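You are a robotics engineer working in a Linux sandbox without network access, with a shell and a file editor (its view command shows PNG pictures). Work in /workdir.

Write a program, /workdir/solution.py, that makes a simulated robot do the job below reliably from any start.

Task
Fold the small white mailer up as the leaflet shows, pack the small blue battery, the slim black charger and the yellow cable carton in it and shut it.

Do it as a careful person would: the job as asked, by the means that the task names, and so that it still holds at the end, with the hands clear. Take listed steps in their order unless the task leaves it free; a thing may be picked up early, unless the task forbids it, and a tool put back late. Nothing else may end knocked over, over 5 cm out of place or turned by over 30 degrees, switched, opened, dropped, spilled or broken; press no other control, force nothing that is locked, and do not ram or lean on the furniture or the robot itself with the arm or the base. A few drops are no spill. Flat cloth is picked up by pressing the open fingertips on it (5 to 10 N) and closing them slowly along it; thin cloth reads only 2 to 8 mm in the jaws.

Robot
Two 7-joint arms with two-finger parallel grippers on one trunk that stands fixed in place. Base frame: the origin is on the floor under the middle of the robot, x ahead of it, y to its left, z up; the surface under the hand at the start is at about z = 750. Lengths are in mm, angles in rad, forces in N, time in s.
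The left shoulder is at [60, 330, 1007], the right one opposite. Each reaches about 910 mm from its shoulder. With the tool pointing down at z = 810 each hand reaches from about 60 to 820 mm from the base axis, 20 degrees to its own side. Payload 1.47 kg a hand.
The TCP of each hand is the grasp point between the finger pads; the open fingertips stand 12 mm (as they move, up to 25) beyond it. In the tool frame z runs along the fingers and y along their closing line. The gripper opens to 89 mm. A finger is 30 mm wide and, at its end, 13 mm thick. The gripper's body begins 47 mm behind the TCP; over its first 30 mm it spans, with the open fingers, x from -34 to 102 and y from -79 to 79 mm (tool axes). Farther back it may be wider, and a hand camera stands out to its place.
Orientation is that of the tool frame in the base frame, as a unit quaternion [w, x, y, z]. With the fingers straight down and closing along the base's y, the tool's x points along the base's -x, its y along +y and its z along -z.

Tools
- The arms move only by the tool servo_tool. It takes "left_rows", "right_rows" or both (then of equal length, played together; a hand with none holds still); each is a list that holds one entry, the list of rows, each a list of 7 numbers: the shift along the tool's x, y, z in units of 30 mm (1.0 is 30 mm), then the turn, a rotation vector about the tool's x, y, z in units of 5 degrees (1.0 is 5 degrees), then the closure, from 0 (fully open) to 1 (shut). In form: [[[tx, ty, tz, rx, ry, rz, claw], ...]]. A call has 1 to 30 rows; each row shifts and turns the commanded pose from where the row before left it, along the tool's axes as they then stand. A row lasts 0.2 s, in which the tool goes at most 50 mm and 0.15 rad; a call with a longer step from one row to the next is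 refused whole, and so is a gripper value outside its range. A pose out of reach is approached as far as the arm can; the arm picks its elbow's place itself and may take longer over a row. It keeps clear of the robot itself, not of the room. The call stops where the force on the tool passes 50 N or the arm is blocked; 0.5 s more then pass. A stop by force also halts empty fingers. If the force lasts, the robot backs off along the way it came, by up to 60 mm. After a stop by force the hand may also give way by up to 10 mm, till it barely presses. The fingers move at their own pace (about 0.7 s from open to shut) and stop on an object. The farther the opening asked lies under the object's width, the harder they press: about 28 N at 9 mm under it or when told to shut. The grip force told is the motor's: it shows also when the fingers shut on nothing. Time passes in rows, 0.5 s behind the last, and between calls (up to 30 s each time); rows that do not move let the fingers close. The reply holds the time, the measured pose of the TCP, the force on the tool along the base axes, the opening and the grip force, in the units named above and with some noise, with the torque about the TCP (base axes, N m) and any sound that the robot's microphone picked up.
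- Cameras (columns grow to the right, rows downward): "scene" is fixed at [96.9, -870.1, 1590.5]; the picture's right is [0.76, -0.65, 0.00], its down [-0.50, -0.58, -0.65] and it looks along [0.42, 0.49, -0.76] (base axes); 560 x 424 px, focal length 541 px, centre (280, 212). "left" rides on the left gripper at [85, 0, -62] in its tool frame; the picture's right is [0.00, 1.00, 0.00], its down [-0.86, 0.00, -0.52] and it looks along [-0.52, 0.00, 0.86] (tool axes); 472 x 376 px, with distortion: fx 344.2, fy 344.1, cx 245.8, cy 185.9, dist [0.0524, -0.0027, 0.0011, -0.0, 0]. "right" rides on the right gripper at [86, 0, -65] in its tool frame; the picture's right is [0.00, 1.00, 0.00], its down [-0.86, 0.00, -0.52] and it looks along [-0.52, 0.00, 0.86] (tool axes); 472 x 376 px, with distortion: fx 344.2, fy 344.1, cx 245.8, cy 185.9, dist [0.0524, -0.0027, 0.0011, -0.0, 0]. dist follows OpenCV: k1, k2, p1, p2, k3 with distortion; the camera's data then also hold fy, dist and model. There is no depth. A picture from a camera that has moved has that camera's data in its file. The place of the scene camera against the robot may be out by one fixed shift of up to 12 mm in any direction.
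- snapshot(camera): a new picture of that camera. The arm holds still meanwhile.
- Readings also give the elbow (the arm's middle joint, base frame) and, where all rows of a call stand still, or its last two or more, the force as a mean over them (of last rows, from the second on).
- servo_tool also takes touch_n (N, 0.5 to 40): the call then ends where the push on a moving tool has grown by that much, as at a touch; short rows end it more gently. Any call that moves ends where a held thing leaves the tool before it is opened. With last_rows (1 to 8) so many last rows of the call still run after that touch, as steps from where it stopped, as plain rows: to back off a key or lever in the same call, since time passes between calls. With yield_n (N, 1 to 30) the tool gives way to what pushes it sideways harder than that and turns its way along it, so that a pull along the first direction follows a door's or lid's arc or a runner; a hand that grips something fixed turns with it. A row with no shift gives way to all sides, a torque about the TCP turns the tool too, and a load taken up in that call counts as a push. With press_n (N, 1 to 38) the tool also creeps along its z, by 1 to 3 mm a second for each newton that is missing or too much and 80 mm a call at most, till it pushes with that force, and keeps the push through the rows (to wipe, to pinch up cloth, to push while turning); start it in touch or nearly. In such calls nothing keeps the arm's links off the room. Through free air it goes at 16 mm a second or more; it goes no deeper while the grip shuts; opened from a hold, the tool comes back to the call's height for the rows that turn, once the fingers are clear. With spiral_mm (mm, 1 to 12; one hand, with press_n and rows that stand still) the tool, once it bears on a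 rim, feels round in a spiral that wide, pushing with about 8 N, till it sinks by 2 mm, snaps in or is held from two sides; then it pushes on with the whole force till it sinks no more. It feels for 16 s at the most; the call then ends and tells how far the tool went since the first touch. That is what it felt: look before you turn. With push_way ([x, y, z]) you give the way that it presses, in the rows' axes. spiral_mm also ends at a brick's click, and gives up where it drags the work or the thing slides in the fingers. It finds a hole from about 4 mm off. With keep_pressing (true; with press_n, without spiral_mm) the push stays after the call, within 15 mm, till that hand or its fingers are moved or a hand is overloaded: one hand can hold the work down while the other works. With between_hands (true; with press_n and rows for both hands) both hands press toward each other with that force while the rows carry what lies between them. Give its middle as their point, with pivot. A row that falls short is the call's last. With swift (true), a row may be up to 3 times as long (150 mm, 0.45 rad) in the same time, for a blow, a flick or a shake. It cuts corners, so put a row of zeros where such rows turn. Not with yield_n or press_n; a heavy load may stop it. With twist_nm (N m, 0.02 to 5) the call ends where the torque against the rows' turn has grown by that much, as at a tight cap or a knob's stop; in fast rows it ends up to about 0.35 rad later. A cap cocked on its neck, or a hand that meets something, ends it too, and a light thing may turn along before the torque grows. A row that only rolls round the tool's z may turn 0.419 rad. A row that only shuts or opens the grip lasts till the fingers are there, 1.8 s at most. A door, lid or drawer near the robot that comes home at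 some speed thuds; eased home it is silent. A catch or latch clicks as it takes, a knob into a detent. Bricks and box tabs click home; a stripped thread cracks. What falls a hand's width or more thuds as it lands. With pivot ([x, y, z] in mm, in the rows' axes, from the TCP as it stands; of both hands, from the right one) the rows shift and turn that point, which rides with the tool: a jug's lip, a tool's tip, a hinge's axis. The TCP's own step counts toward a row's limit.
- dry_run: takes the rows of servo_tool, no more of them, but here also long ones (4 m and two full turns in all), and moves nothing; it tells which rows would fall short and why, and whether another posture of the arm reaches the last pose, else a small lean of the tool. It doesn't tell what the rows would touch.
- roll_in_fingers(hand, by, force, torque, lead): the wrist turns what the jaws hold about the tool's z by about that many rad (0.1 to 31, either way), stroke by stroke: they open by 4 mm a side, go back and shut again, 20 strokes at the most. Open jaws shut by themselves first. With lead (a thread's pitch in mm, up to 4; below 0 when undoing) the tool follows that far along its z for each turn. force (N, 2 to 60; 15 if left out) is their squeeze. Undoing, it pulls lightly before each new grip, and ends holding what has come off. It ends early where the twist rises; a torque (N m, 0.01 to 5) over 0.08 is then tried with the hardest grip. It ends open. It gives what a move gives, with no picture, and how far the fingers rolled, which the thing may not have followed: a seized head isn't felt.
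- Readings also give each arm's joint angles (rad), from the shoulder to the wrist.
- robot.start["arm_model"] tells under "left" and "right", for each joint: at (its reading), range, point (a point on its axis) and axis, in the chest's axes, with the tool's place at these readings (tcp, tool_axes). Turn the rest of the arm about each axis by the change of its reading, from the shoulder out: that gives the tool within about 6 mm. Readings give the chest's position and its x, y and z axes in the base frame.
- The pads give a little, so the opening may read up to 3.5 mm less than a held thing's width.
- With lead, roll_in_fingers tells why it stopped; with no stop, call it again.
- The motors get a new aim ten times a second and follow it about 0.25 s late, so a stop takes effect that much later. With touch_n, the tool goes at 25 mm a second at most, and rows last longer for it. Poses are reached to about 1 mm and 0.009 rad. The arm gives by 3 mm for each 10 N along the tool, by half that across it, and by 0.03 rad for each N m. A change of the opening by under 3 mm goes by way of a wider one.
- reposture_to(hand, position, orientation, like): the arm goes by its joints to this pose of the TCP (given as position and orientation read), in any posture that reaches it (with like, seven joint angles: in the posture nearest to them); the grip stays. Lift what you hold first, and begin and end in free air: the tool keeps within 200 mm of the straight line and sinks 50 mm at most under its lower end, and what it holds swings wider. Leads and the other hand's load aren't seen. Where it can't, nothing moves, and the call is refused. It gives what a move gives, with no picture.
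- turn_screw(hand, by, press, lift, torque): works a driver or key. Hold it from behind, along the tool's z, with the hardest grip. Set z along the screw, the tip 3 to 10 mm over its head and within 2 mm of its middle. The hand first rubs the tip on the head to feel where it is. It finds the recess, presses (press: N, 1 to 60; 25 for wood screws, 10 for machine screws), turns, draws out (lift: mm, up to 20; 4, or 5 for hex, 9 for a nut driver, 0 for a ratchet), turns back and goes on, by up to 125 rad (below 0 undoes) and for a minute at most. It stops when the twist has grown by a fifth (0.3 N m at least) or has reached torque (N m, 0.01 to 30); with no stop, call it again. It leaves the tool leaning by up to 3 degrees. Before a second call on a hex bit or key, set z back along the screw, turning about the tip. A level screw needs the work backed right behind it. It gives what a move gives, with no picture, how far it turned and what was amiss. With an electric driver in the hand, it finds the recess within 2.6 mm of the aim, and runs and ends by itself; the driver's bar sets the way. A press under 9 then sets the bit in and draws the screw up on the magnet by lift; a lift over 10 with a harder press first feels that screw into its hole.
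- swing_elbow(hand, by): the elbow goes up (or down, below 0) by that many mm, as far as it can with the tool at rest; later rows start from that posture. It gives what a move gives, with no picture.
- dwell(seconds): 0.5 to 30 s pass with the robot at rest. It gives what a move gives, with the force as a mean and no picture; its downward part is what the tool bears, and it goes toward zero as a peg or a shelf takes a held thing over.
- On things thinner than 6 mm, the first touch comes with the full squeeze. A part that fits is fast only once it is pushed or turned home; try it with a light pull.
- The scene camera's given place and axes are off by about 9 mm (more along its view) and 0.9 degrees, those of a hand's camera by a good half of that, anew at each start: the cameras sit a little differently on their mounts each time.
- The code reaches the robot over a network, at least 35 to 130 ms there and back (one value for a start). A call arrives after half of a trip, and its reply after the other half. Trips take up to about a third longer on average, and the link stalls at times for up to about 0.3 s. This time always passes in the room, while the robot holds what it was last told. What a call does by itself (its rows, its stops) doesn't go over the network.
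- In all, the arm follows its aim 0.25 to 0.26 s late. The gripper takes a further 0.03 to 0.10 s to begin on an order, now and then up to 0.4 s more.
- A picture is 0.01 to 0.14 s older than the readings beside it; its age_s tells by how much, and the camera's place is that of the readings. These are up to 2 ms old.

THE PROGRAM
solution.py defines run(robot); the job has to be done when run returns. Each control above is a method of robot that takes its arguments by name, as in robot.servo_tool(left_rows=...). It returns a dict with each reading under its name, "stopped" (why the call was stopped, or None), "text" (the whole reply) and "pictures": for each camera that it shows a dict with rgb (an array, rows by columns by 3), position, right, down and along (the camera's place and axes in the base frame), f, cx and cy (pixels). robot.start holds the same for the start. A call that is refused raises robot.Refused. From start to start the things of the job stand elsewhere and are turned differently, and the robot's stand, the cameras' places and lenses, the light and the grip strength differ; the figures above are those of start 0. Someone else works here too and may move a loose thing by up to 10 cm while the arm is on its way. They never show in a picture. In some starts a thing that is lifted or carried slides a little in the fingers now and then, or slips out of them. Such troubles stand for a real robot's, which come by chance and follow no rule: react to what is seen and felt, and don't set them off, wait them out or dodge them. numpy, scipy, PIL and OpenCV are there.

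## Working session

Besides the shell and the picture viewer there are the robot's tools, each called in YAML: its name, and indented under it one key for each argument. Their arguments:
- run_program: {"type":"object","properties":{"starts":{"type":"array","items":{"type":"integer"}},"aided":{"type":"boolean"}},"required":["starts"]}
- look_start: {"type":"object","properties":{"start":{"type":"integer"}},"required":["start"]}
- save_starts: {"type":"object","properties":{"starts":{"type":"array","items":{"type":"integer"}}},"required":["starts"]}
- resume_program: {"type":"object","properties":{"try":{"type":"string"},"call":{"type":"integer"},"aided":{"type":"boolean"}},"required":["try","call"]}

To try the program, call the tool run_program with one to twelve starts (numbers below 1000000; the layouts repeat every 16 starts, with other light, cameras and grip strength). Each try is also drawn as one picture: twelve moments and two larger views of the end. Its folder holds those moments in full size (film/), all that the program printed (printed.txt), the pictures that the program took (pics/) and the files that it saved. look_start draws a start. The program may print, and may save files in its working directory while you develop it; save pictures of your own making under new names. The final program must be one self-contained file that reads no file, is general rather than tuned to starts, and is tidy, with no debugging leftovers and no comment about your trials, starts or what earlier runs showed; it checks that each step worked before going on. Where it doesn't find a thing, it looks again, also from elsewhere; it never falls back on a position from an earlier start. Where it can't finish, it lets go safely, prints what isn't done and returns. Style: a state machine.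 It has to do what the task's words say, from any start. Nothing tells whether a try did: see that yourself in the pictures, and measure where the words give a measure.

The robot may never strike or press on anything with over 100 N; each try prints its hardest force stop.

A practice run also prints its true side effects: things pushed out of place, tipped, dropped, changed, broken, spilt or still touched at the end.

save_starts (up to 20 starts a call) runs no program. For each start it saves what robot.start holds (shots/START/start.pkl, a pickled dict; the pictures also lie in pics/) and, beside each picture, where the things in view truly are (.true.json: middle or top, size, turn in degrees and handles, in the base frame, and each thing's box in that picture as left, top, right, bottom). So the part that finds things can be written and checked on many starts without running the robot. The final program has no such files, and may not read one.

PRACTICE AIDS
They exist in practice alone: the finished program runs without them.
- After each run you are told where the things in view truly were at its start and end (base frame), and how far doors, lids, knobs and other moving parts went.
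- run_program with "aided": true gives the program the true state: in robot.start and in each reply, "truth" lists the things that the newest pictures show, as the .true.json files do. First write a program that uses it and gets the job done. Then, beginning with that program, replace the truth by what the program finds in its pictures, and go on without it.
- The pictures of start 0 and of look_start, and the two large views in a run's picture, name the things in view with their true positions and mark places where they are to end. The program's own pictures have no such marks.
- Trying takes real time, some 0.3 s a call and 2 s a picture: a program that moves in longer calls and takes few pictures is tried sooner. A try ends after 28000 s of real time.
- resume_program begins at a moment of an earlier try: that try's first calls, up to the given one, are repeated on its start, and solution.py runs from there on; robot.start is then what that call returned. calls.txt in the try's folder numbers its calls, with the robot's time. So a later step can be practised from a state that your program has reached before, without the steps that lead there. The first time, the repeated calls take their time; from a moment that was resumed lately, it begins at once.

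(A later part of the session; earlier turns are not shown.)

run_program:
  starts: [220,221,222,223,224,225,228,229,230,233,235,246]

```text
start 220: the program ran to its end; ended at 705 s after 340 calls; force stops 0; side effects: none; picture: runs/096_start220/film.png
truly, at the start (base frame, mm): small white mailer middle [432.0, 64.0, 751.0], turned -77.0 degrees; small blue battery middle [669.0, 242.0, 759.0], turned 46.0 degrees; small white mailer inside top [436.0, 65.0, 753.0], turned -77.0 degrees; slim black charger middle [610.0, -81.0, 758.0], turned 92.0 degrees; yellow cable carton middle [590.0, -194.0, 758.0], turned -111.0 degrees; small white mailer left back ear middle [488.0, 187.0, 751.0], turned to 0.0 degrees (shut 90.0, open 0.0); small white mailer right inner wall middle [474.0, -120.0, 751.0], turned to -0.0 degrees (shut 90.0, open 0.0); small white mailer right wall top middle [466.0, -87.0, 751.0], turned to -0.0 degrees (shut 90.0, open 0.0); small white mailer left wall top middle [398.0, 215.0, 751.0], turned to -0.0 degrees (shut 90.0, open 0.0); small white mailer left inner wall middle [390.0, 248.0, 751.0], turned to -0.0 degrees (shut 90.0, open 0.0); small white mailer right outer wall middle [458.0, -53.0, 751.0], turned to -0.0 degrees (shut 90.0, open 0.0); small white mailer left outer wall middle [405.0, 181.0, 751.0], turned to -0.0 degrees (shut 90.0, open 0.0); small white mailer left lid wing middle [570.0, 198.0, 751.0], turned to 0.0 degrees (shut 90.0, open 0.0); small white mailer right front ear middle [376.0, -59.0, 751.0], turned to -0.0 degrees (shut 90.0, open 0.0); small white mailer right back ear middle [535.0, -23.0, 751.0], turned to 0.0 degrees (shut 90.0, open 0.0); small white mailer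 back wall middle [513.0, 82.0, 751.0], turned to -0.0 degrees (shut 90.0, open 0.0)
truly, at the end (base frame, mm): small white mailer left wall top middle [405.0, 127.0, 815.0], turned to 87.1 degrees (shut 90.0, open 0.0); small white mailer left outer wall middle [405.0, 130.0, 783.0], turned to 89.5 degrees (shut 90.0, open 0.0); small white mailer left lid wing middle [408.0, 118.0, 789.0], turned to 90.6 degrees (shut 90.0, open 0.0); small white mailer left inner wall middle [405.0, 123.0, 784.0], turned to 92.3 degrees (shut 90.0, open 0.0); small white mailer left front ear middle [373.0, 127.0, 784.0], turned to 89.4 degrees (shut 90.0, open 0.0); small white mailer right wall top middle [402.0, -43.0, 814.0], turned to 93.2 degrees (shut 90.0, open 0.0); small white mailer lid middle [405.0, 42.0, 812.0], turned to 93.0 degrees (shut 90.0, open 0.0); small white mailer right outer wall middle [402.0, -47.0, 783.0], turned to 89.6 degrees (shut 90.0, open 0.0); small white mailer right lid wing middle [405.0, -35.0, 789.0], turned to 90.5 degrees (shut 90.0, open 0.0); small white mailer right inner wall middle [402.0, -40.0, 783.0], turned to 86.1 degrees (shut 90.0, open 0.0); small white mailer right front ear middle [370.0, -43.0, 784.0], turned to 89.4 degrees (shut 90.0, open 0.0); small white mailer back wall middle [455.0, 41.0, 783.0], turned to 89.7 degrees (shut 90.0, open 0.0); small white mailer tuck flap middle [355.0, 43.0, 782.0], turned to 86.3 degrees (shut 90.0, open 0.0); small white mailer front wall middle [349.0, 43.0, 783.0], turned to 84.6 degrees (shut 90.0, open 0.0); mailer leaflet middle [653.0, -492.0, 883.0], turned -98.0 degrees
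truly, parts that move: small white mailer left back ear turns from 90 (shut) to 0 (open) degrees: 0 at the start, -42.3 to 172 on the way, 89.4 at the end; small white mailer right inner wall turns from 90 (shut) to 0 (open) degrees: -0 at the start, -0.1 to 108.8 on the way, 86.1 at the end; small white mailer right wall top turns from 90 (shut) to 0 (open) degrees: -0 at the start, -1.1 to 97.2 on the way, 93.2 at the end; small white mailer left wall top turns from 90 (shut) to 0 (open) degrees: -0 at the start, -0 to 96.6 on the way, 87.1 at the end; small white mailer left inner wall turns from 90 (shut) to 0 (open) degrees: -0 at the start, -0 to 108.8 on the way, 92.3 at the end; small white mailer right outer wall turns from 90 (shut) to 0 (open) degrees: -0 at the start, -0 to 90.6 on the way, 89.6 at the end; small white mailer left outer wall turns from 90 (shut) to 0 (open) degrees: -0 at the start, -0 to 90.7 on the way, 89.5 at the end; small white mailer left lid wing turns from 90 (shut) to 0 (open) degrees: 0 at the start, 0 to 172 on the way, 90.6 at the end
The mailer is folded, packed and shut.

start 221: the program ran to its end; ended at 719 s after 351 calls; force stops 0; side effects: none; picture: runs/096_start221/film.png
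truly, at the start (base frame, mm): small white mailer middle [457.0, -38.0, 751.0], turned 162.0 degrees; small blue battery middle [528.0, 151.0, 759.0], turned 45.0 degrees; small white mailer inside top [456.0, -41.0, 753.0], turned 162.0 degrees; slim black charger middle [645.0, -216.0, 758.0], turned -44.0 degrees; yellow cable carton middle [636.0, -340.0, 758.0], turned -56.0 degrees; small white mailer tuck flap middle [384.0, -268.0, 751.0], turned to -0.0 degrees (shut 90.0, open 0.0); small white mailer left lid wing middle [503.0, -225.0, 751.0], turned to 0.0 degrees (shut 90.0, open 0.0); small white mailer lid middle [408.0, -194.0, 751.0], turned to -0.0 degrees (shut 90.0, open 0.0); small white mailer right front ear middle [380.0, 73.0, 751.0], turned to -0.0 degrees (shut 90.0, open 0.0); small white mailer right outer wall middle [343.0, -1.0, 751.0], turned to -0.0 degrees (shut 90.0, open 0.0); small white mailer right wall top middle [310.0, 9.0, 751.0], turned to -0.0 degrees (shut 90.0, open 0.0); small white mailer front wall middle [482.0, 41.0, 751.0], turned to 0.0 degrees (shut 90.0, open 0.0); small white mailer right lid wing middle [312.0, -164.0, 751.0], turned to 0.0 degrees (shut 90.0, open 0.0); small white mailer right inner wall middle [277.0, 19.0, 751.0], turned to -0.0 degrees (shut 90.0, open 0.0); small white mailer back wall middle [432.0, -117.0, 751.0], turned to -0.0 degrees (shut 90.0, open 0.0); small white mailer left back ear middle [535.0, -148.0, 751.0], turned to 0.0 degrees (shut 90.0, open 0.0)
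truly, at the end (base frame, mm): small white mailer left wall top middle [380.0, 40.0, 815.0], turned to 83.3 degrees (shut 90.0, open 0.0); small white mailer left outer wall middle [380.0, 43.0, 783.0], turned to 89.6 degrees (shut 90.0, open 0.0); small white mailer left lid wing middle [382.0, 32.0, 789.0], turned to 90.1 degrees (shut 90.0, open 0.0); small white mailer left inner wall middle [380.0, 36.0, 785.0], turned to 96.0 degrees (shut 90.0, open 0.0); small white mailer left front ear middle [348.0, 40.0, 784.0], turned to 89.4 degrees (shut 90.0, open 0.0); small white mailer right wall top middle [379.0, -131.0, 815.0], turned to 89.2 degrees (shut 90.0, open 0.0); small white mailer lid middle [380.0, -45.0, 812.0], turned to 91.7 degrees (shut 90.0, open 0.0); small white mailer right outer wall middle [379.0, -134.0, 783.0], turned to 89.6 degrees (shut 90.0, open 0.0); small white mailer right lid wing middle [380.0, -122.0, 789.0], turned to 90.8 degrees (shut 90.0, open 0.0); small white mailer right inner wall middle [379.0, -127.0, 784.0], turned to 90.1 degrees (shut 90.0, open 0.0); small white mailer right front ear middle [346.0, -130.0, 784.0], turned to 89.5 degrees (shut 90.0, open 0.0); small white mailer back wall middle [430.0, -46.0, 783.0], turned to 91.0 degrees (shut 90.0, open 0.0); small white mailer tuck flap middle [331.0, -45.0, 782.0], turned to 87.7 degrees (shut 90.0, open 0.0); small white mailer front wall middle [324.0, -45.0, 782.0], turned to 83.5 degrees (shut 90.0, open 0.0); red switch of the socket block middle [380.0, 405.0, 778.0], turned to -12.0 degrees (shut -12.0, open 12.0); mailer leaflet middle [544.0, -620.0, 883.0], turned -90.0 degrees
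truly, parts that move: small white mailer tuck flap turns from 90 (shut) to 0 (open) degrees: -0 at the start, -0.2 to 111.1 on the way, 87.7 at the end; small white mailer left lid wing turns from 90 (shut) to 0 (open) degrees: 0 at the start, 0 to 172 on the way, 90.1 at the end; small white mailer lid turns from 90 (shut) to 0 (open) degrees: -0 at the start, -6.2 to 91.7 on the way, 91.7 at the end; small white mailer right front ear turns from 90 (shut) to 0 (open) degrees: -0 at the start, -28 to 172 on the way, 89.5 at the end; small white mailer right outer wall turns from 90 (shut) to 0 (open) degrees: -0 at the start, -0 to 90.7 on the way, 89.6 at the end; small white mailer right wall top turns from 90 (shut) to 0 (open) degrees: -0 at the start, -1 to 96 on the way, 89.2 at the end; small white mailer front wall turns from 90 (shut) to 0 (open) degrees: 0 at the start, 0 to 147.5 on the way, 83.5 at the end; small white mailer right lid wing turns from 90 (shut) to 0 (open) degrees: 0 at the start, 0 to 172 on the way, 90.8 at the end
The mailer is folded, packed and shut.

start 222: the program ran to its end; ended at 698 s after 347 calls; force stops 0; side effects: none; picture: runs/096_start222/film.png
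truly, at the start (base frame, mm): small white mailer middle [480.0, -29.0, 751.0], turned -63.0 degrees; small blue battery middle [563.0, 220.0, 759.0], turned 41.0 degrees; small white mailer inside top [484.0, -27.0, 753.0], turned -63.0 degrees; slim black charger middle [561.0, -391.0, 758.0], turned 63.0 degrees; yellow cable carton middle [655.0, -299.0, 758.0], turned 7.0 degrees; small white mailer left outer wall middle [426.0, 78.0, 751.0], turned to -0.0 degrees (shut 90.0, open 0.0); small white mailer left wall top middle [411.0, 109.0, 751.0], turned to -0.0 degrees (shut 90.0, open 0.0); small white mailer left back ear middle [505.0, 104.0, 751.0], turned to 0.0 degrees (shut 90.0, open 0.0); small white mailer left inner wall middle [396.0, 140.0, 751.0], turned to -0.0 degrees (shut 90.0, open 0.0); small white mailer left front ear middle [359.0, 30.0, 751.0], turned to -0.0 degrees (shut 90.0, open 0.0); small white mailer back wall middle [555.0, 8.0, 751.0], turned to -0.0 degrees (shut 90.0, open 0.0); small white mailer left lid wing middle [582.0, 134.0, 751.0], turned to 0.0 degrees (shut 90.0, open 0.0); small white mailer front wall middle [406.0, -66.0, 751.0], turned to 0.0 degrees (shut 90.0, open 0.0); small white mailer lid middle [627.0, 45.0, 751.0], turned to -0.0 degrees (shut 90.0, open 0.0); small white mailer right inner wall middle [565.0, -198.0, 751.0], turned to -0.0 degrees (shut 90.0, open 0.0); small white mailer right front ear middle [456.0, -162.0, 751.0], turned to -0.0 degrees (shut 90.0, open 0.0)
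truly, at the end (base frame, mm): small white mailer left wall top middle [376.0, 50.0, 815.0], turned to 84.8 degrees (shut 90.0, open 0.0); small white mailer left outer wall middle [376.0, 53.0, 783.0], turned to 89.6 degrees (shut 90.0, open 0.0); small white mailer left lid wing middle [380.0, 42.0, 789.0], turned to 89.1 degrees (shut 90.0, open 0.0); small white mailer left inner wall middle [376.0, 46.0, 784.0], turned to 94.5 degrees (shut 90.0, open 0.0); small white mailer left front ear middle [344.0, 50.0, 784.0], turned to 89.4 degrees (shut 90.0, open 0.0); small white mailer right wall top middle [375.0, -120.0, 815.0], turned to 87.8 degrees (shut 90.0, open 0.0); small white mailer lid middle [378.0, -35.0, 812.0], turned to 93.1 degrees (shut 90.0, open 0.0); small white mailer right outer wall middle [375.0, -124.0, 783.0], turned to 89.5 degrees (shut 90.0, open 0.0); small white mailer right lid wing middle [379.0, -112.0, 789.0], turned to 90.5 degrees (shut 90.0, open 0.0); small white mailer right inner wall middle [375.0, -117.0, 784.0], turned to 91.5 degrees (shut 90.0, open 0.0); small white mailer right front ear middle [343.0, -120.0, 784.0], turned to 89.5 degrees (shut 90.0, open 0.0); small white mailer back wall middle [428.0, -36.0, 783.0], turned to 89.5 degrees (shut 90.0, open 0.0); small white mailer tuck flap middle [328.0, -35.0, 782.0], turned to 86.1 degrees (shut 90.0, open 0.0); small white mailer front wall middle [321.0, -35.0, 782.0], turned to 83.3 degrees (shut 90.0, open 0.0)
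truly, parts that move: small white mailer left outer wall turns from 90 (shut) to 0 (open) degrees: -0 at the start, -0 to 90.6 on the way, 89.6 at the end; small white mailer left wall top turns from 90 (shut) to 0 (open) degrees: -0 at the start, -0 to 97.2 on the way, 84.8 at the end; small white mailer left back ear turns from 90 (shut) to 0 (open) degrees: 0 at the start, -42.6 to 172 on the way, 89.4 at the end; small white mailer left inner wall turns from 90 (shut) to 0 (open) degrees: -0 at the start, -0 to 108.8 on the way, 94.5 at the end; small white mailer left front ear turns from 90 (shut) to 0 (open) degrees: -0 at the start, -0 to 172 on the way, 89.4 at the end; small white mailer back wall turns from 90 (shut) to 0 (open) degrees: -0 at the start, -0 to 153.1 on the way, 89.5 at the end; small white mailer left lid wing turns from 90 (shut) to 0 (open) degrees: 0 at the start, 0 to 169.6 on the way, 89.1 at the end; small white mailer front wall turns from 90 (shut) to 0 (open) degrees: 0 at the start, 0 to 133.5 on the way, 83.3 at the end
The mailer is folded, packed and shut.

start 223: the program ran to its end; ended at 426 s after 182 calls; force stops 0; side effects: none; picture: runs/096_start223/film.png
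truly, at the start (base frame, mm): small white mailer middle [478.0, 22.0, 751.0], turned -81.0 degrees; small blue battery middle [532.0, 260.0, 759.0], turned 156.0 degrees; small white mailer inside top [482.0, 23.0, 753.0], turned -81.0 degrees; slim black charger middle [591.0, -328.0, 758.0], turned 149.0 degrees; yellow cable carton middle [651.0, -177.0, 758.0], turned -46.0 degrees; small white mailer left front ear middle [381.0, 116.0, 751.0], turned to 0.0 degrees (shut 90.0, open 0.0); small white mailer right inner wall middle [506.0, -164.0, 752.0], turned to 0.0 degrees (shut 90.0, open 0.0); small white mailer left outer wall middle [459.0, 141.0, 752.0], turned to 0.0 degrees (shut 90.0, open 0.0); small white mailer right front ear middle [413.0, -97.0, 751.0], turned to 0.0 degrees (shut 90.0, open 0.0); small white mailer left wall top middle [454.0, 175.0, 752.0], turned to 0.0 degrees (shut 90.0, open 0.0); small white mailer right wall top middle [501.0, -131.0, 752.0], turned to 0.0 degrees (shut 90.0, open 0.0); small white mailer front wall middle [396.0, 10.0, 751.0], turned to 0.0 degrees (shut 90.0, open 0.0); small white mailer left inner wall middle [449.0, 209.0, 752.0], turned to 0.0 degrees (shut 90.0, open 0.0); small white mailer right outer wall middle [496.0, -96.0, 752.0], turned to 0.0 degrees (shut 90.0, open 0.0); small white mailer left back ear middle [542.0, 141.0, 751.0], turned to 0.0 degrees (shut 90.0, open 0.0); small white mailer back wall middle [560.0, 35.0, 751.0], turned to -0.0 degrees (shut 90.0, open 0.0)
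truly, at the end (base frame, mm): small white mailer middle [477.0, 22.0, 752.0], turned -81.0 degrees; small blue battery middle [532.0, 260.0, 759.0], turned 156.0 degrees; small white mailer inside top [481.0, 23.0, 753.0], turned -81.0 degrees; slim black charger middle [591.0, -328.0, 758.0], turned 149.0 degrees; yellow cable carton middle [651.0, -177.0, 758.0], turned -46.0 degrees; small white mailer back wall middle [559.0, 35.0, 752.0], turned to 0.0 degrees (shut 90.0, open 0.0); small white mailer right back ear middle [574.0, -72.0, 752.0], turned to 0.0 degrees (shut 90.0, open 0.0); small white mailer right outer wall middle [496.0, -97.0, 752.0], turned to 0.0 degrees (shut 90.0, open 0.0); small white mailer front wall middle [396.0, 9.0, 752.0], turned to 0.0 degrees (shut 90.0, open 0.0); small white mailer lid middle [640.0, 47.0, 752.0], turned to -0.0 degrees (shut 90.0, open 0.0); small white mailer left back ear middle [542.0, 141.0, 752.0], turned to 0.0 degrees (shut 90.0, open 0.0); small white mailer right wall top middle [501.0, -131.0, 752.0], turned to -0.0 degrees (shut 90.0, open 0.0); small white mailer left outer wall middle [459.0, 141.0, 752.0], turned to 0.0 degrees (shut 90.0, open 0.0); small white mailer right front ear middle [413.0, -97.0, 752.0], turned to 0.0 degrees (shut 90.0, open 0.0); small white mailer right lid wing middle [655.0, -52.0, 752.0], turned to 0.0 degrees (shut 90.0, open 0.0); small white mailer left front ear middle [380.0, 116.0, 752.0], turned to 0.0 degrees (shut 90.0, open 0.0)
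truly, parts that move: small white mailer left front ear turns from 90 (shut) to 0 (open) degrees: 0 at the start, 0 to 0 on the way, 0 at the end; small white mailer right inner wall turns from 90 (shut) to 0 (open) degrees: 0 at the start, 0 to 0 on the way, -0 at the end; small white mailer left outer wall turns from 90 (shut) to 0 (open) degrees: 0 at the start, 0 to 0 on the way, 0 at the end; small white mailer right front ear turns from 90 (shut) to 0 (open) degrees: 0 at the start, 0 to 0 on the way, 0 at the end; small white mailer left wall top turns from 90 (shut) to 0 (open) degrees: 0 at the start, 0 to 0 on the way, -0 at the end; small white mailer right wall top turns from 90 (shut) to 0 (open) degrees: 0 at the start, 0 to 0 on the way, -0 at the end; small white mailer front wall turns from 90 (shut) to 0 (open) degrees: 0 at the start, 0 to 0 on the way, 0 at the end; small white mailer left inner wall turns from 90 (shut) to 0 (open) degrees: 0 at the start, 0 to 0 on the way, -0 at the end
Trouble in "fold the front wall": the mailer is not where it was
Trouble in "fold the front wall": the mailer is not where it was
Trouble in "fold the front wall": the mailer is not where it was
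Trouble in "fold the front wall": the mailer is not where it was
Trouble in "fold the front wall": the mailer is not where it was
Trouble in "fold the front wall": the mailer is not where it was
Trouble in "fold the front wall": the mailer is not where it was
Trouble in "fold the front wall": the mailer is not where it was
Not done: fold the front wall, break the back crease, carry the blank, fold the back wall, fold the right ears, fold the left ears, fold the left side, fold the right side, pack the charger, pack the cable carton, pack the battery, fold the left wing, fold the right wing, fold the flap, shut the lid

start 224: the program ran to its end; ended at 716 s after 364 calls; force stops 0; side effects: none; picture: runs/096_start224/film.png
truly, at the start (base frame, mm): small white mailer middle [433.0, -15.0, 751.0], turned -122.0 degrees; small blue battery middle [664.0, 162.0, 759.0], turned 31.0 degrees; small white mailer inside top [436.0, -17.0, 753.0], turned -122.0 degrees; slim black charger middle [604.0, -228.0, 758.0], turned -109.0 degrees; yellow cable carton middle [686.0, -320.0, 758.0], turned 59.0 degrees; small white mailer left front ear middle [420.0, 120.0, 751.0], turned to -0.0 degrees (shut 90.0, open 0.0); small white mailer left outer wall middle [496.0, 87.0, 751.0], turned to -0.0 degrees (shut 90.0, open 0.0); small white mailer left wall top middle [515.0, 117.0, 751.0], turned to -0.0 degrees (shut 90.0, open 0.0); small white mailer left inner wall middle [533.0, 146.0, 751.0], turned to -0.0 degrees (shut 90.0, open 0.0); small white mailer right lid wing middle [519.0, -186.0, 751.0], turned to 0.0 degrees (shut 90.0, open 0.0); small white mailer front wall middle [362.0, 29.0, 751.0], turned to 0.0 degrees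 (shut 90.0, open 0.0); small white mailer left back ear middle [559.0, 33.0, 751.0], turned to 0.0 degrees (shut 90.0, open 0.0); small white mailer right back ear middle [445.0, -149.0, 751.0], turned to 0.0 degrees (shut 90.0, open 0.0); mailer leaflet middle [590.0, -623.0, 883.0], turned -96.0 degrees; small white mailer right inner wall middle [333.0, -175.0, 751.0], turned to -0.0 degrees (shut 90.0, open 0.0); small white mailer back wall middle [503.0, -59.0, 751.0], turned to -0.0 degrees (shut 90.0, open 0.0)
truly, at the end (base frame, mm): small white mailer left wall top middle [376.0, 51.0, 815.0], turned to 85.0 degrees (shut 90.0, open 0.0); small white mailer left outer wall middle [376.0, 54.0, 783.0], turned to 89.6 degrees (shut 90.0, open 0.0); small white mailer left lid wing middle [379.0, 43.0, 789.0], turned to 89.7 degrees (shut 90.0, open 0.0); small white mailer left inner wall middle [376.0, 47.0, 784.0], turned to 94.3 degrees (shut 90.0, open 0.0); small white mailer left front ear middle [344.0, 51.0, 784.0], turned to 89.4 degrees (shut 90.0, open 0.0); small white mailer right wall top middle [374.0, -120.0, 814.0], turned to 92.6 degrees (shut 90.0, open 0.0); small white mailer lid middle [377.0, -35.0, 812.0], turned to 93.0 degrees (shut 90.0, open 0.0); small white mailer right outer wall middle [374.0, -123.0, 783.0], turned to 89.6 degrees (shut 90.0, open 0.0); small white mailer right lid wing middle [377.0, -111.0, 789.0], turned to 90.3 degrees (shut 90.0, open 0.0); small white mailer right front ear middle [342.0, -119.0, 784.0], turned to 89.4 degrees (shut 90.0, open 0.0); small white mailer right inner wall middle [374.0, -116.0, 784.0], turned to 86.7 degrees (shut 90.0, open 0.0); small white mailer back wall middle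 [427.0, -35.0, 783.0], turned to 89.7 degrees (shut 90.0, open 0.0); small white mailer tuck flap middle [327.0, -34.0, 782.0], turned to 86.3 degrees (shut 90.0, open 0.0); small white mailer front wall middle [320.0, -34.0, 783.0], turned to 84.3 degrees (shut 90.0, open 0.0); mailer leaflet middle [590.0, -623.0, 883.0], turned -96.0 degrees
truly, parts that move: small white mailer left front ear turns from 90 (shut) to 0 (open) degrees: -0 at the start, -0.2 to 172 on the way, 89.4 at the end; small white mailer left outer wall turns from 90 (shut) to 0 (open) degrees: -0 at the start, -0 to 90.6 on the way, 89.6 at the end; small white mailer left wall top turns from 90 (shut) to 0 (open) degrees: -0 at the start, -0 to 97.2 on the way, 85 at the end; small white mailer left inner wall turns from 90 (shut) to 0 (open) degrees: -0 at the start, -0 to 109.1 on the way, 94.3 at the end; small white mailer right lid wing turns from 90 (shut) to 0 (open) degrees: 0 at the start, 0 to 172 on the way, 90.3 at the end; small white mailer front wall turns from 90 (shut) to 0 (open) degrees: 0 at the start, 0 to 132.4 on the way, 84.3 at the end; small white mailer left back ear turns from 90 (shut) to 0 (open) degrees: 0 at the start, -46 to 172 on the way, 89.4 at the end; small white mailer right back ear turns from 90 (shut) to 0 (open) degrees: 0 at the start, -46 to 172 on the way, 89.4 at the end
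Trouble in "pack the cable carton": there was nothing under the fingers
The mailer is folded, packed and shut.

start 225: the program ran to its end; ended at 739 s after 373 calls; force stops 0; side effects: none; picture: runs/096_start225/film.png
truly, at the start (base frame, mm): small white mailer middle [592.0, -20.0, 751.0], turned 159.0 degrees; small blue battery middle [719.0, 205.0, 759.0], turned -171.0 degrees; small white mailer inside top [591.0, -24.0, 753.0], turned 159.0 degrees; slim black charger middle [636.0, -304.0, 758.0], turned 56.0 degrees; yellow cable carton middle [799.0, -206.0, 758.0], turned -159.0 degrees; small white mailer tuck flap middle [507.0, -247.0, 751.0], turned to -0.0 degrees (shut 90.0, open 0.0); small white mailer lid middle [534.0, -174.0, 751.0], turned to -0.0 degrees (shut 90.0, open 0.0); small white mailer right lid wing middle [440.0, -138.0, 751.0], turned to 0.0 degrees (shut 90.0, open 0.0); small white mailer back wall middle [563.0, -98.0, 751.0], turned to -0.0 degrees (shut 90.0, open 0.0); small white mailer left lid wing middle [628.0, -209.0, 751.0], turned to 0.0 degrees (shut 90.0, open 0.0); small white mailer right back ear middle [463.0, -58.0, 751.0], turned to 0.0 degrees (shut 90.0, open 0.0); small white mailer left back ear middle [664.0, -135.0, 751.0], turned to 0.0 degrees (shut 90.0, open 0.0); small white mailer right front ear middle [521.0, 94.0, 751.0], turned to -0.0 degrees (shut 90.0, open 0.0); small white mailer right inner wall middle [416.0, 47.0, 751.0], turned to -0.0 degrees (shut 90.0, open 0.0); small white mailer right wall top middle [448.0, 35.0, 751.0], turned to -0.0 degrees (shut 90.0, open 0.0); small white mailer right outer wall middle [480.0, 22.0, 751.0], turned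 to -0.0 degrees (shut 90.0, open 0.0)
truly, at the end (base frame, mm): small white mailer left wall top middle [439.0, 98.0, 815.0], turned to 87.0 degrees (shut 90.0, open 0.0); small white mailer left outer wall middle [439.0, 101.0, 783.0], turned to 89.5 degrees (shut 90.0, open 0.0); small white mailer left lid wing middle [442.0, 90.0, 789.0], turned to 89.5 degrees (shut 90.0, open 0.0); small white mailer left inner wall middle [439.0, 94.0, 784.0], turned to 92.4 degrees (shut 90.0, open 0.0); small white mailer left front ear middle [407.0, 98.0, 784.0], turned to 89.4 degrees (shut 90.0, open 0.0); small white mailer right wall top middle [436.0, -73.0, 814.0], turned to 92.2 degrees (shut 90.0, open 0.0); small white mailer lid middle [440.0, 13.0, 812.0], turned to 93.1 degrees (shut 90.0, open 0.0); small white mailer right outer wall middle [436.0, -76.0, 783.0], turned to 89.5 degrees (shut 90.0, open 0.0); small white mailer right lid wing middle [440.0, -64.0, 789.0], turned to 90.6 degrees (shut 90.0, open 0.0); small white mailer right inner wall middle [436.0, -69.0, 784.0], turned to 87.1 degrees (shut 90.0, open 0.0); small white mailer right front ear middle [404.0, -72.0, 784.0], turned to 89.4 degrees (shut 90.0, open 0.0); small white mailer back wall middle [489.0, 12.0, 783.0], turned to 89.5 degrees (shut 90.0, open 0.0); small white mailer tuck flap middle [390.0, 13.0, 782.0], turned to 86.2 degrees (shut 90.0, open 0.0); small white mailer front wall middle [383.0, 13.0, 783.0], turned to 84.3 degrees (shut 90.0, open 0.0)
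truly, parts that move: small white mailer tuck flap turns from 90 (shut) to 0 (open) degrees: -0 at the start, -1.3 to 114 on the way, 86.2 at the end; small white mailer lid turns from 90 (shut) to 0 (open) degrees: -0 at the start, -6.3 to 93.2 on the way, 93.1 at the end; small white mailer right lid wing turns from 90 (shut) to 0 (open) degrees: 0 at the start, 0 to 172 on the way, 90.6 at the end; small white mailer back wall turns from 90 (shut) to 0 (open) degrees: -0 at the start, -0 to 151.8 on the way, 89.5 at the end; small white mailer left lid wing turns from 90 (shut) to 0 (open) degrees: 0 at the start, 0 to 172 on the way, 89.5 at the end; small white mailer right back ear turns from 90 (shut) to 0 (open) degrees: 0 at the start, -38.1 to 172 on the way, 89.4 at the end; small white mailer left back ear turns from 90 (shut) to 0 (open) degrees: 0 at the start, -38.1 to 172 on the way, 89.4 at the end; small white mailer right front ear turns from 90 (shut) to 0 (open) degrees: -0 at the start, -30.4 to 172 on the way, 89.4 at the end
Trouble in "pack the charger": the slim black charger is not in the fingers
Trouble in "pack the charger": the slim black charger is not where it was
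The mailer is folded, packed and shut.

start 228: the program ran to its end; ended at 833 s after 454 calls; force stops 0; side effects: none; picture: runs/096_start228/film.png
truly, at the start (base frame, mm): small white mailer middle [515.0, 186.0, 751.0], turned 159.0 degrees; small blue battery middle [636.0, 347.0, 759.0], turned -174.0 degrees; small white mailer inside top [513.0, 182.0, 753.0], turned 159.0 degrees; slim black charger middle [627.0, -95.0, 758.0], turned -134.0 degrees; yellow cable carton middle [627.0, -180.0, 758.0], turned -80.0 degrees; small white mailer right front ear middle [444.0, 301.0, 751.0], turned to -0.0 degrees (shut 90.0, open 0.0); small white mailer right outer wall middle [403.0, 229.0, 751.0], turned to -0.0 degrees (shut 90.0, open 0.0); small white mailer front wall middle [545.0, 263.0, 751.0], turned to -0.0 degrees (shut 90.0, open 0.0); small white mailer right wall top middle [370.0, 242.0, 751.0], turned to -0.0 degrees (shut 90.0, open 0.0); small white mailer right inner wall middle [339.0, 254.0, 751.0], turned to -0.0 degrees (shut 90.0, open 0.0); red switch of the socket block middle [430.0, 555.0, 778.0], turned to -12.0 degrees (shut -12.0, open 12.0); small white mailer tuck flap middle [427.0, -40.0, 751.0], turned to -0.0 degrees (shut 90.0, open 0.0); small white mailer right back ear middle [385.0, 149.0, 751.0], turned to 0.0 degrees (shut 90.0, open 0.0); small white mailer lid middle [455.0, 33.0, 751.0], turned to -0.0 degrees (shut 90.0, open 0.0); small white mailer right lid wing middle [362.0, 69.0, 751.0], turned to 0.0 degrees (shut 90.0, open 0.0); small white mailer left front ear middle [644.0, 223.0, 751.0], turned to -0.0 degrees (shut 90.0, open 0.0)
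truly, at the end (base frame, mm): small white mailer middle [366.0, 92.0, 751.0], turned -88.0 degrees; small blue battery middle [738.0, -47.0, 759.0], turned 88.0 degrees; small white mailer inside top [370.0, 92.0, 753.0], turned -88.0 degrees; slim black charger middle [373.0, 147.0, 761.0], turned -90.0 degrees; yellow cable carton middle [373.0, 43.0, 761.0], turned 92.0 degrees; small white mailer tuck flap middle [428.0, 93.0, 942.0], turned to 1.0 degrees (shut 90.0, open 0.0); small white mailer lid middle [425.0, 93.0, 864.0], turned to 1.2 degrees (shut 90.0, open 0.0); small white mailer left lid wing middle [422.0, 193.0, 864.0], turned to 1.1 degrees (shut 90.0, open 0.0); small white mailer right lid wing middle [427.0, -7.0, 864.0], turned to 0.0 degrees (shut 90.0, open 0.0); small white mailer left wall top middle [364.0, 177.0, 815.0], turned to 87.2 degrees (shut 90.0, open 0.0); small white mailer right wall top middle [369.0, 7.0, 815.0], turned to 90.0 degrees (shut 90.0, open 0.0); small white mailer back wall middle [420.0, 93.0, 783.0], turned to 85.9 degrees (shut 90.0, open 0.0); small white mailer left inner wall middle [364.0, 173.0, 784.0], turned to 92.1 degrees (shut 90.0, open 0.0); small white mailer front wall middle [312.0, 90.0, 783.0], turned to 85.6 degrees (shut 90.0, open 0.0); small white mailer left back ear middle [395.0, 178.0, 783.0], turned to 89.4 degrees (shut 90.0, open 0.0); small white mailer right inner wall middle [368.0, 10.0, 784.0], turned to 89.3 degrees (shut 90.0, open 0.0)
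truly, parts that move: small white mailer right front ear turns from 90 (shut) to 0 (open) degrees: -0 at the start, -28.8 to 172 on the way, 89.4 at the end; small white mailer right outer wall turns from 90 (shut) to 0 (open) degrees: -0 at the start, -0.1 to 90.7 on the way, 89.5 at the end; small white mailer front wall turns from 90 (shut) to 0 (open) degrees: -0 at the start, -0 to 147.8 on the way, 85.6 at the end; small white mailer right wall top turns from 90 (shut) to 0 (open) degrees: -0 at the start, -1 to 96.3 on the way, 90 at the end; small white mailer right inner wall turns from 90 (shut) to 0 (open) degrees: -0 at the start, -0 to 108.8 on the way, 89.3 at the end; red switch of the socket block turns from -12 (shut) to 12 (open) degrees: -12 at the start, -12 to -12 on the way, -12 at the end; small white mailer tuck flap turns from 90 (shut) to 0 (open) degrees: -0 at the start, -0 to 3 on the way, 1 at the end; small white mailer right back ear turns from 90 (shut) to 0 (open) degrees: 0 at the start, -45.3 to 172 on the way, 89.4 at the end
Trouble in "pack the cable carton": there was nothing under the fingers
Trouble in "pack the battery": the small blue battery is not in the fingers
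Trouble in "pack the battery": the arm stopped (stopped (left hand): the held thing left the tool; the commanded pose is now the measured one)
Trouble in "pack the battery": the small blue battery is not to be seen in the mailer
Trouble in "pack the battery": the small blue battery is not to be seen in the mailer
Trouble in "pack the battery": the small blue battery is not to be seen in the mailer
Trouble in "pack the battery": the small blue battery is not to be seen in the mailer
Trouble in "pack the battery": the small blue battery is not to be seen in the mailer
Trouble in "pack the battery": the small blue battery is not to be seen in the mailer
Not done: pack the battery, fold the left wing, fold the right wing, fold the flap, shut the lid

start 229: the program ran to its end; ended at 784 s after 387 calls; force stops 0; side effects: none; picture: runs/096_start229/film.png
truly, at the start (base frame, mm): small white mailer middle [436.0, 34.0, 751.0], turned -84.0 degrees; small blue battery middle [587.0, 328.0, 759.0], turned -5.0 degrees; small white mailer inside top [440.0, 34.0, 753.0], turned -84.0 degrees; slim black charger middle [631.0, -311.0, 758.0], turned -91.0 degrees; yellow cable carton middle [707.0, -158.0, 758.0], turned -111.0 degrees; small white mailer left inner wall middle [417.0, 221.0, 751.0], turned to -0.0 degrees (shut 90.0, open 0.0); small white mailer left wall top middle [420.0, 188.0, 751.0], turned to -0.0 degrees (shut 90.0, open 0.0); small white mailer left back ear middle [506.0, 149.0, 751.0], turned to 0.0 degrees (shut 90.0, open 0.0); small white mailer left outer wall middle [424.0, 153.0, 751.0], turned to -0.0 degrees (shut 90.0, open 0.0); small white mailer left lid wing middle [589.0, 150.0, 751.0], turned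 to 0.0 degrees (shut 90.0, open 0.0); small white mailer left front ear middle [344.0, 132.0, 751.0], turned to -0.0 degrees (shut 90.0, open 0.0); red switch of the socket block middle [480.0, 455.0, 778.0], turned to -12.0 degrees (shut -12.0, open 12.0); small white mailer back wall middle [519.0, 42.0, 751.0], turned to -0.0 degrees (shut 90.0, open 0.0); small white mailer lid middle [600.0, 51.0, 751.0], turned to -0.0 degrees (shut 90.0, open 0.0); small white mailer front wall middle [354.0, 25.0, 751.0], turned to 0.0 degrees (shut 90.0, open 0.0); small white mailer tuck flap middle [677.0, 59.0, 751.0], turned to -0.0 degrees (shut 90.0, open 0.0)
truly, at the end (base frame, mm): small white mailer left wall top middle [391.0, 98.0, 815.0], turned to 88.3 degrees (shut 90.0, open 0.0); small white mailer left outer wall middle [391.0, 101.0, 783.0], turned to 89.5 degrees (shut 90.0, open 0.0); small white mailer left lid wing middle [394.0, 90.0, 789.0], turned to 89.9 degrees (shut 90.0, open 0.0); small white mailer left inner wall middle [391.0, 94.0, 784.0], turned to 91.0 degrees (shut 90.0, open 0.0); small white mailer left front ear middle [359.0, 98.0, 784.0], turned to 89.4 degrees (shut 90.0, open 0.0); small white mailer right wall top middle [392.0, -72.0, 814.0], turned to 92.3 degrees (shut 90.0, open 0.0); small white mailer lid middle [393.0, 13.0, 812.0], turned to 92.9 degrees (shut 90.0, open 0.0); small white mailer right outer wall middle [392.0, -76.0, 783.0], turned to 89.5 degrees (shut 90.0, open 0.0); small white mailer right lid wing middle [395.0, -64.0, 789.0], turned to 89.8 degrees (shut 90.0, open 0.0); small white mailer right front ear middle [360.0, -73.0, 784.0], turned to 89.4 degrees (shut 90.0, open 0.0); small white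 mailer right inner wall middle [392.0, -69.0, 784.0], turned to 87.1 degrees (shut 90.0, open 0.0); small white mailer back wall middle [443.0, 13.0, 783.0], turned to 89.7 degrees (shut 90.0, open 0.0); small white mailer tuck flap middle [343.0, 12.0, 782.0], turned to 86.4 degrees (shut 90.0, open 0.0); small white mailer front wall middle [337.0, 12.0, 783.0], turned to 84.3 degrees (shut 90.0, open 0.0); mailer leaflet middle [648.0, -570.0, 883.0], turned -91.0 degrees
truly, parts that move: small white mailer left inner wall turns from 90 (shut) to 0 (open) degrees: -0 at the start, -0 to 102.5 on the way, 91 at the end; small white mailer left wall top turns from 90 (shut) to 0 (open) degrees: -0 at the start, -0 to 92.4 on the way, 88.3 at the end; small white mailer left back ear turns from 90 (shut) to 0 (open) degrees: 0 at the start, -36.8 to 172 on the way, 89.4 at the end; small white mailer left outer wall turns from 90 (shut) to 0 (open) degrees: -0 at the start, -0 to 91.5 on the way, 89.5 at the end; small white mailer left lid wing turns from 90 (shut) to 0 (open) degrees: 0 at the start, 0 to 172 on the way, 89.9 at the end; small white mailer left front ear turns from 90 (shut) to 0 (open) degrees: -0 at the start, -27.9 to 172 on the way, 89.4 at the end; red switch of the socket block turns from -12 (shut) to 12 (open) degrees: -12 at the start, -12 to -12 on the way, -12 at the end; small white mailer back wall turns from 90 (shut) to 0 (open) degrees: -0 at the start, -0 to 151.6 on the way, 89.7 at the end
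Trouble in "fold the right ears": the mailer is not where it was
Trouble in "pack the battery": the small blue battery is not in the fingers
The mailer is folded, packed and shut.

start 230: the program ran to its end; ended at 940 s after 483 calls; force stops 0; side effects: none; picture: runs/096_start230/film.png
truly, at the start (base frame, mm): small white mailer middle [571.0, 96.0, 751.0], turned -50.0 degrees; small blue battery middle [681.0, 348.0, 759.0], turned 177.0 degrees; small white mailer inside top [574.0, 98.0, 753.0], turned -50.0 degrees; slim black charger middle [795.0, -64.0, 758.0], turned -29.0 degrees; yellow cable carton middle [789.0, -208.0, 758.0], turned -32.0 degrees; small white mailer left inner wall middle [449.0, 240.0, 751.0], turned to -0.0 degrees (shut 90.0, open 0.0); small white mailer left wall top middle [471.0, 214.0, 751.0], turned to -0.0 degrees (shut 90.0, open 0.0); small white mailer left outer wall middle [493.0, 187.0, 751.0], turned to -0.0 degrees (shut 90.0, open 0.0); small white mailer left front ear middle [439.0, 125.0, 751.0], turned to -0.0 degrees (shut 90.0, open 0.0); small white mailer left back ear middle [564.0, 230.0, 751.0], turned to 0.0 degrees (shut 90.0, open 0.0); small white mailer right front ear middle [578.0, -39.0, 751.0], turned to -0.0 degrees (shut 90.0, open 0.0); small white mailer front wall middle [508.0, 42.0, 751.0], turned to 0.0 degrees (shut 90.0, open 0.0); small white mailer back wall middle [635.0, 149.0, 751.0], turned to -0.0 degrees (shut 90.0, open 0.0); small white mailer left lid wing middle [632.0, 278.0, 751.0], turned to 0.0 degrees (shut 90.0, open 0.0); red switch of the socket block middle [530.0, 455.0, 778.0], turned to -12.0 degrees (shut -12.0, open 12.0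); small white mailer right outer wall middle [649.0, 4.0, 751.0], turned to -0.0 degrees (shut 90.0, open 0.0)
truly, at the end (base frame, mm): small white mailer middle [454.0, 84.0, 751.0], turned -90.0 degrees; small blue battery middle [681.0, 348.0, 759.0], turned 177.0 degrees; small white mailer inside top [458.0, 84.0, 753.0], turned -90.0 degrees; slim black charger middle [795.0, -64.0, 758.0], turned -29.0 degrees; yellow cable carton middle [789.0, -208.0, 758.0], turned -32.0 degrees; small white mailer tuck flap middle [518.0, 84.0, 942.0], turned to 0.7 degrees (shut 90.0, open 0.0); small white mailer right lid wing middle [514.0, -16.0, 864.0], turned to 0.0 degrees (shut 90.0, open 0.0); small white mailer right wall top middle [454.0, -1.0, 815.0], turned to 89.0 degrees (shut 90.0, open 0.0); small white mailer left lid wing middle [513.0, 184.0, 864.0], turned to 0.8 degrees (shut 90.0, open 0.0); small white mailer lid middle [513.0, 84.0, 864.0], turned to 0.1 degrees (shut 90.0, open 0.0); small white mailer left wall top middle [454.0, 169.0, 815.0], turned to 85.2 degrees (shut 90.0, open 0.0); small white mailer right front ear middle [423.0, -1.0, 783.0], turned to 89.4 degrees (shut 90.0, open 0.0); small white mailer right outer wall middle [454.0, -5.0, 783.0], turned to 89.5 degrees (shut 90.0, open 0.0); small white mailer right inner wall middle [454.0, 2.0, 784.0], turned to 90.3 degrees (shut 90.0, open 0.0); small white mailer left front ear middle [423.0, 169.0, 783.0], turned to 89.4 degrees (shut 90.0, open 0.0); small white mailer front wall middle [400.0, 84.0, 783.0], turned to 85.5 degrees (shut 90.0, open 0.0)
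truly, parts that move: small white mailer left inner wall turns from 90 (shut) to 0 (open) degrees: -0 at the start, -0 to 109 on the way, 94.1 at the end; small white mailer left wall top turns from 90 (shut) to 0 (open) degrees: -0 at the start, -0 to 96.7 on the way, 85.2 at the end; small white mailer left outer wall turns from 90 (shut) to 0 (open) degrees: -0 at the start, -0 to 90.5 on the way, 89.5 at the end; small white mailer left front ear turns from 90 (shut) to 0 (open) degrees: -0 at the start, -33.5 to 172 on the way, 89.4 at the end; small white mailer left back ear turns from 90 (shut) to 0 (open) degrees: 0 at the start, -47 to 172 on the way, 89.4 at the end; small white mailer right front ear turns from 90 (shut) to 0 (open) degrees: -0 at the start, -33.5 to 172 on the way, 89.4 at the end; small white mailer front wall turns from 90 (shut) to 0 (open) degrees: 0 at the start, 0 to 148.9 on the way, 85.5 at the end; small white mailer back wall turns from 90 (shut) to 0 (open) degrees: -0 at the start, -0 to 154.3 on the way, 86.1 at the end
Trouble in "fold the right side": the tab did not click
Trouble in "fold the right side": the tab did not click
Trouble in "fold the right side": the tab did not click
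Trouble in "fold the right side": the tab did not click
Trouble in "fold the right side": the arm stopped (out of reach)
Trouble in "fold the right side": the arm stopped (out of reach)
Trouble in "fold the right side": the tab did not click
Trouble in "fold the right side": the arm stopped (out of reach)
Not done: fold the right side, pack the charger, pack the cable carton, pack the battery, fold the left wing, fold the right wing, fold the flap, shut the lid

start 233: the program ran to its end; ended at 769 s after 386 calls; force stops 0; side effects: none; picture: runs/096_start233/film.png
truly, at the start (base frame, mm): small white mailer middle [613.0, 115.0, 751.0], turned 3.0 degrees; small blue battery middle [635.0, 436.0, 759.0], turned 129.0 degrees; small white mailer inside top [613.0, 119.0, 753.0], turned 3.0 degrees; slim black charger middle [742.0, -61.0, 758.0], turned -30.0 degrees; yellow cable carton middle [733.0, -169.0, 758.0], turned 28.0 degrees; small white mailer left lid wing middle [504.0, 273.0, 751.0], turned to 0.0 degrees (shut 90.0, open 0.0); small white mailer left back ear middle [501.0, 190.0, 751.0], turned to 0.0 degrees (shut 90.0, open 0.0); small white mailer left inner wall middle [425.0, 104.0, 751.0], turned to -0.0 degrees (shut 90.0, open 0.0); small white mailer left wall top middle [459.0, 106.0, 751.0], turned to -0.0 degrees (shut 90.0, open 0.0); small white mailer left outer wall middle [494.0, 108.0, 751.0], turned to -0.0 degrees (shut 90.0, open 0.0); small white mailer lid middle [603.0, 280.0, 751.0], turned to -0.0 degrees (shut 90.0, open 0.0); small white mailer back wall middle [608.0, 199.0, 751.0], turned to -0.0 degrees (shut 90.0, open 0.0); small white mailer tuck flap middle [599.0, 357.0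, 751.0], turned to -0.0 degrees (shut 90.0, open 0.0); small white mailer left front ear middle [511.0, 28.0, 751.0], turned to -0.0 degrees (shut 90.0, open 0.0); red switch of the socket block middle [530.0, 555.0, 778.0], turned to -12.0 degrees (shut -12.0, open 12.0); small white mailer front wall middle [618.0, 33.0, 751.0], turned to 0.0 degrees (shut 90.0, open 0.0)
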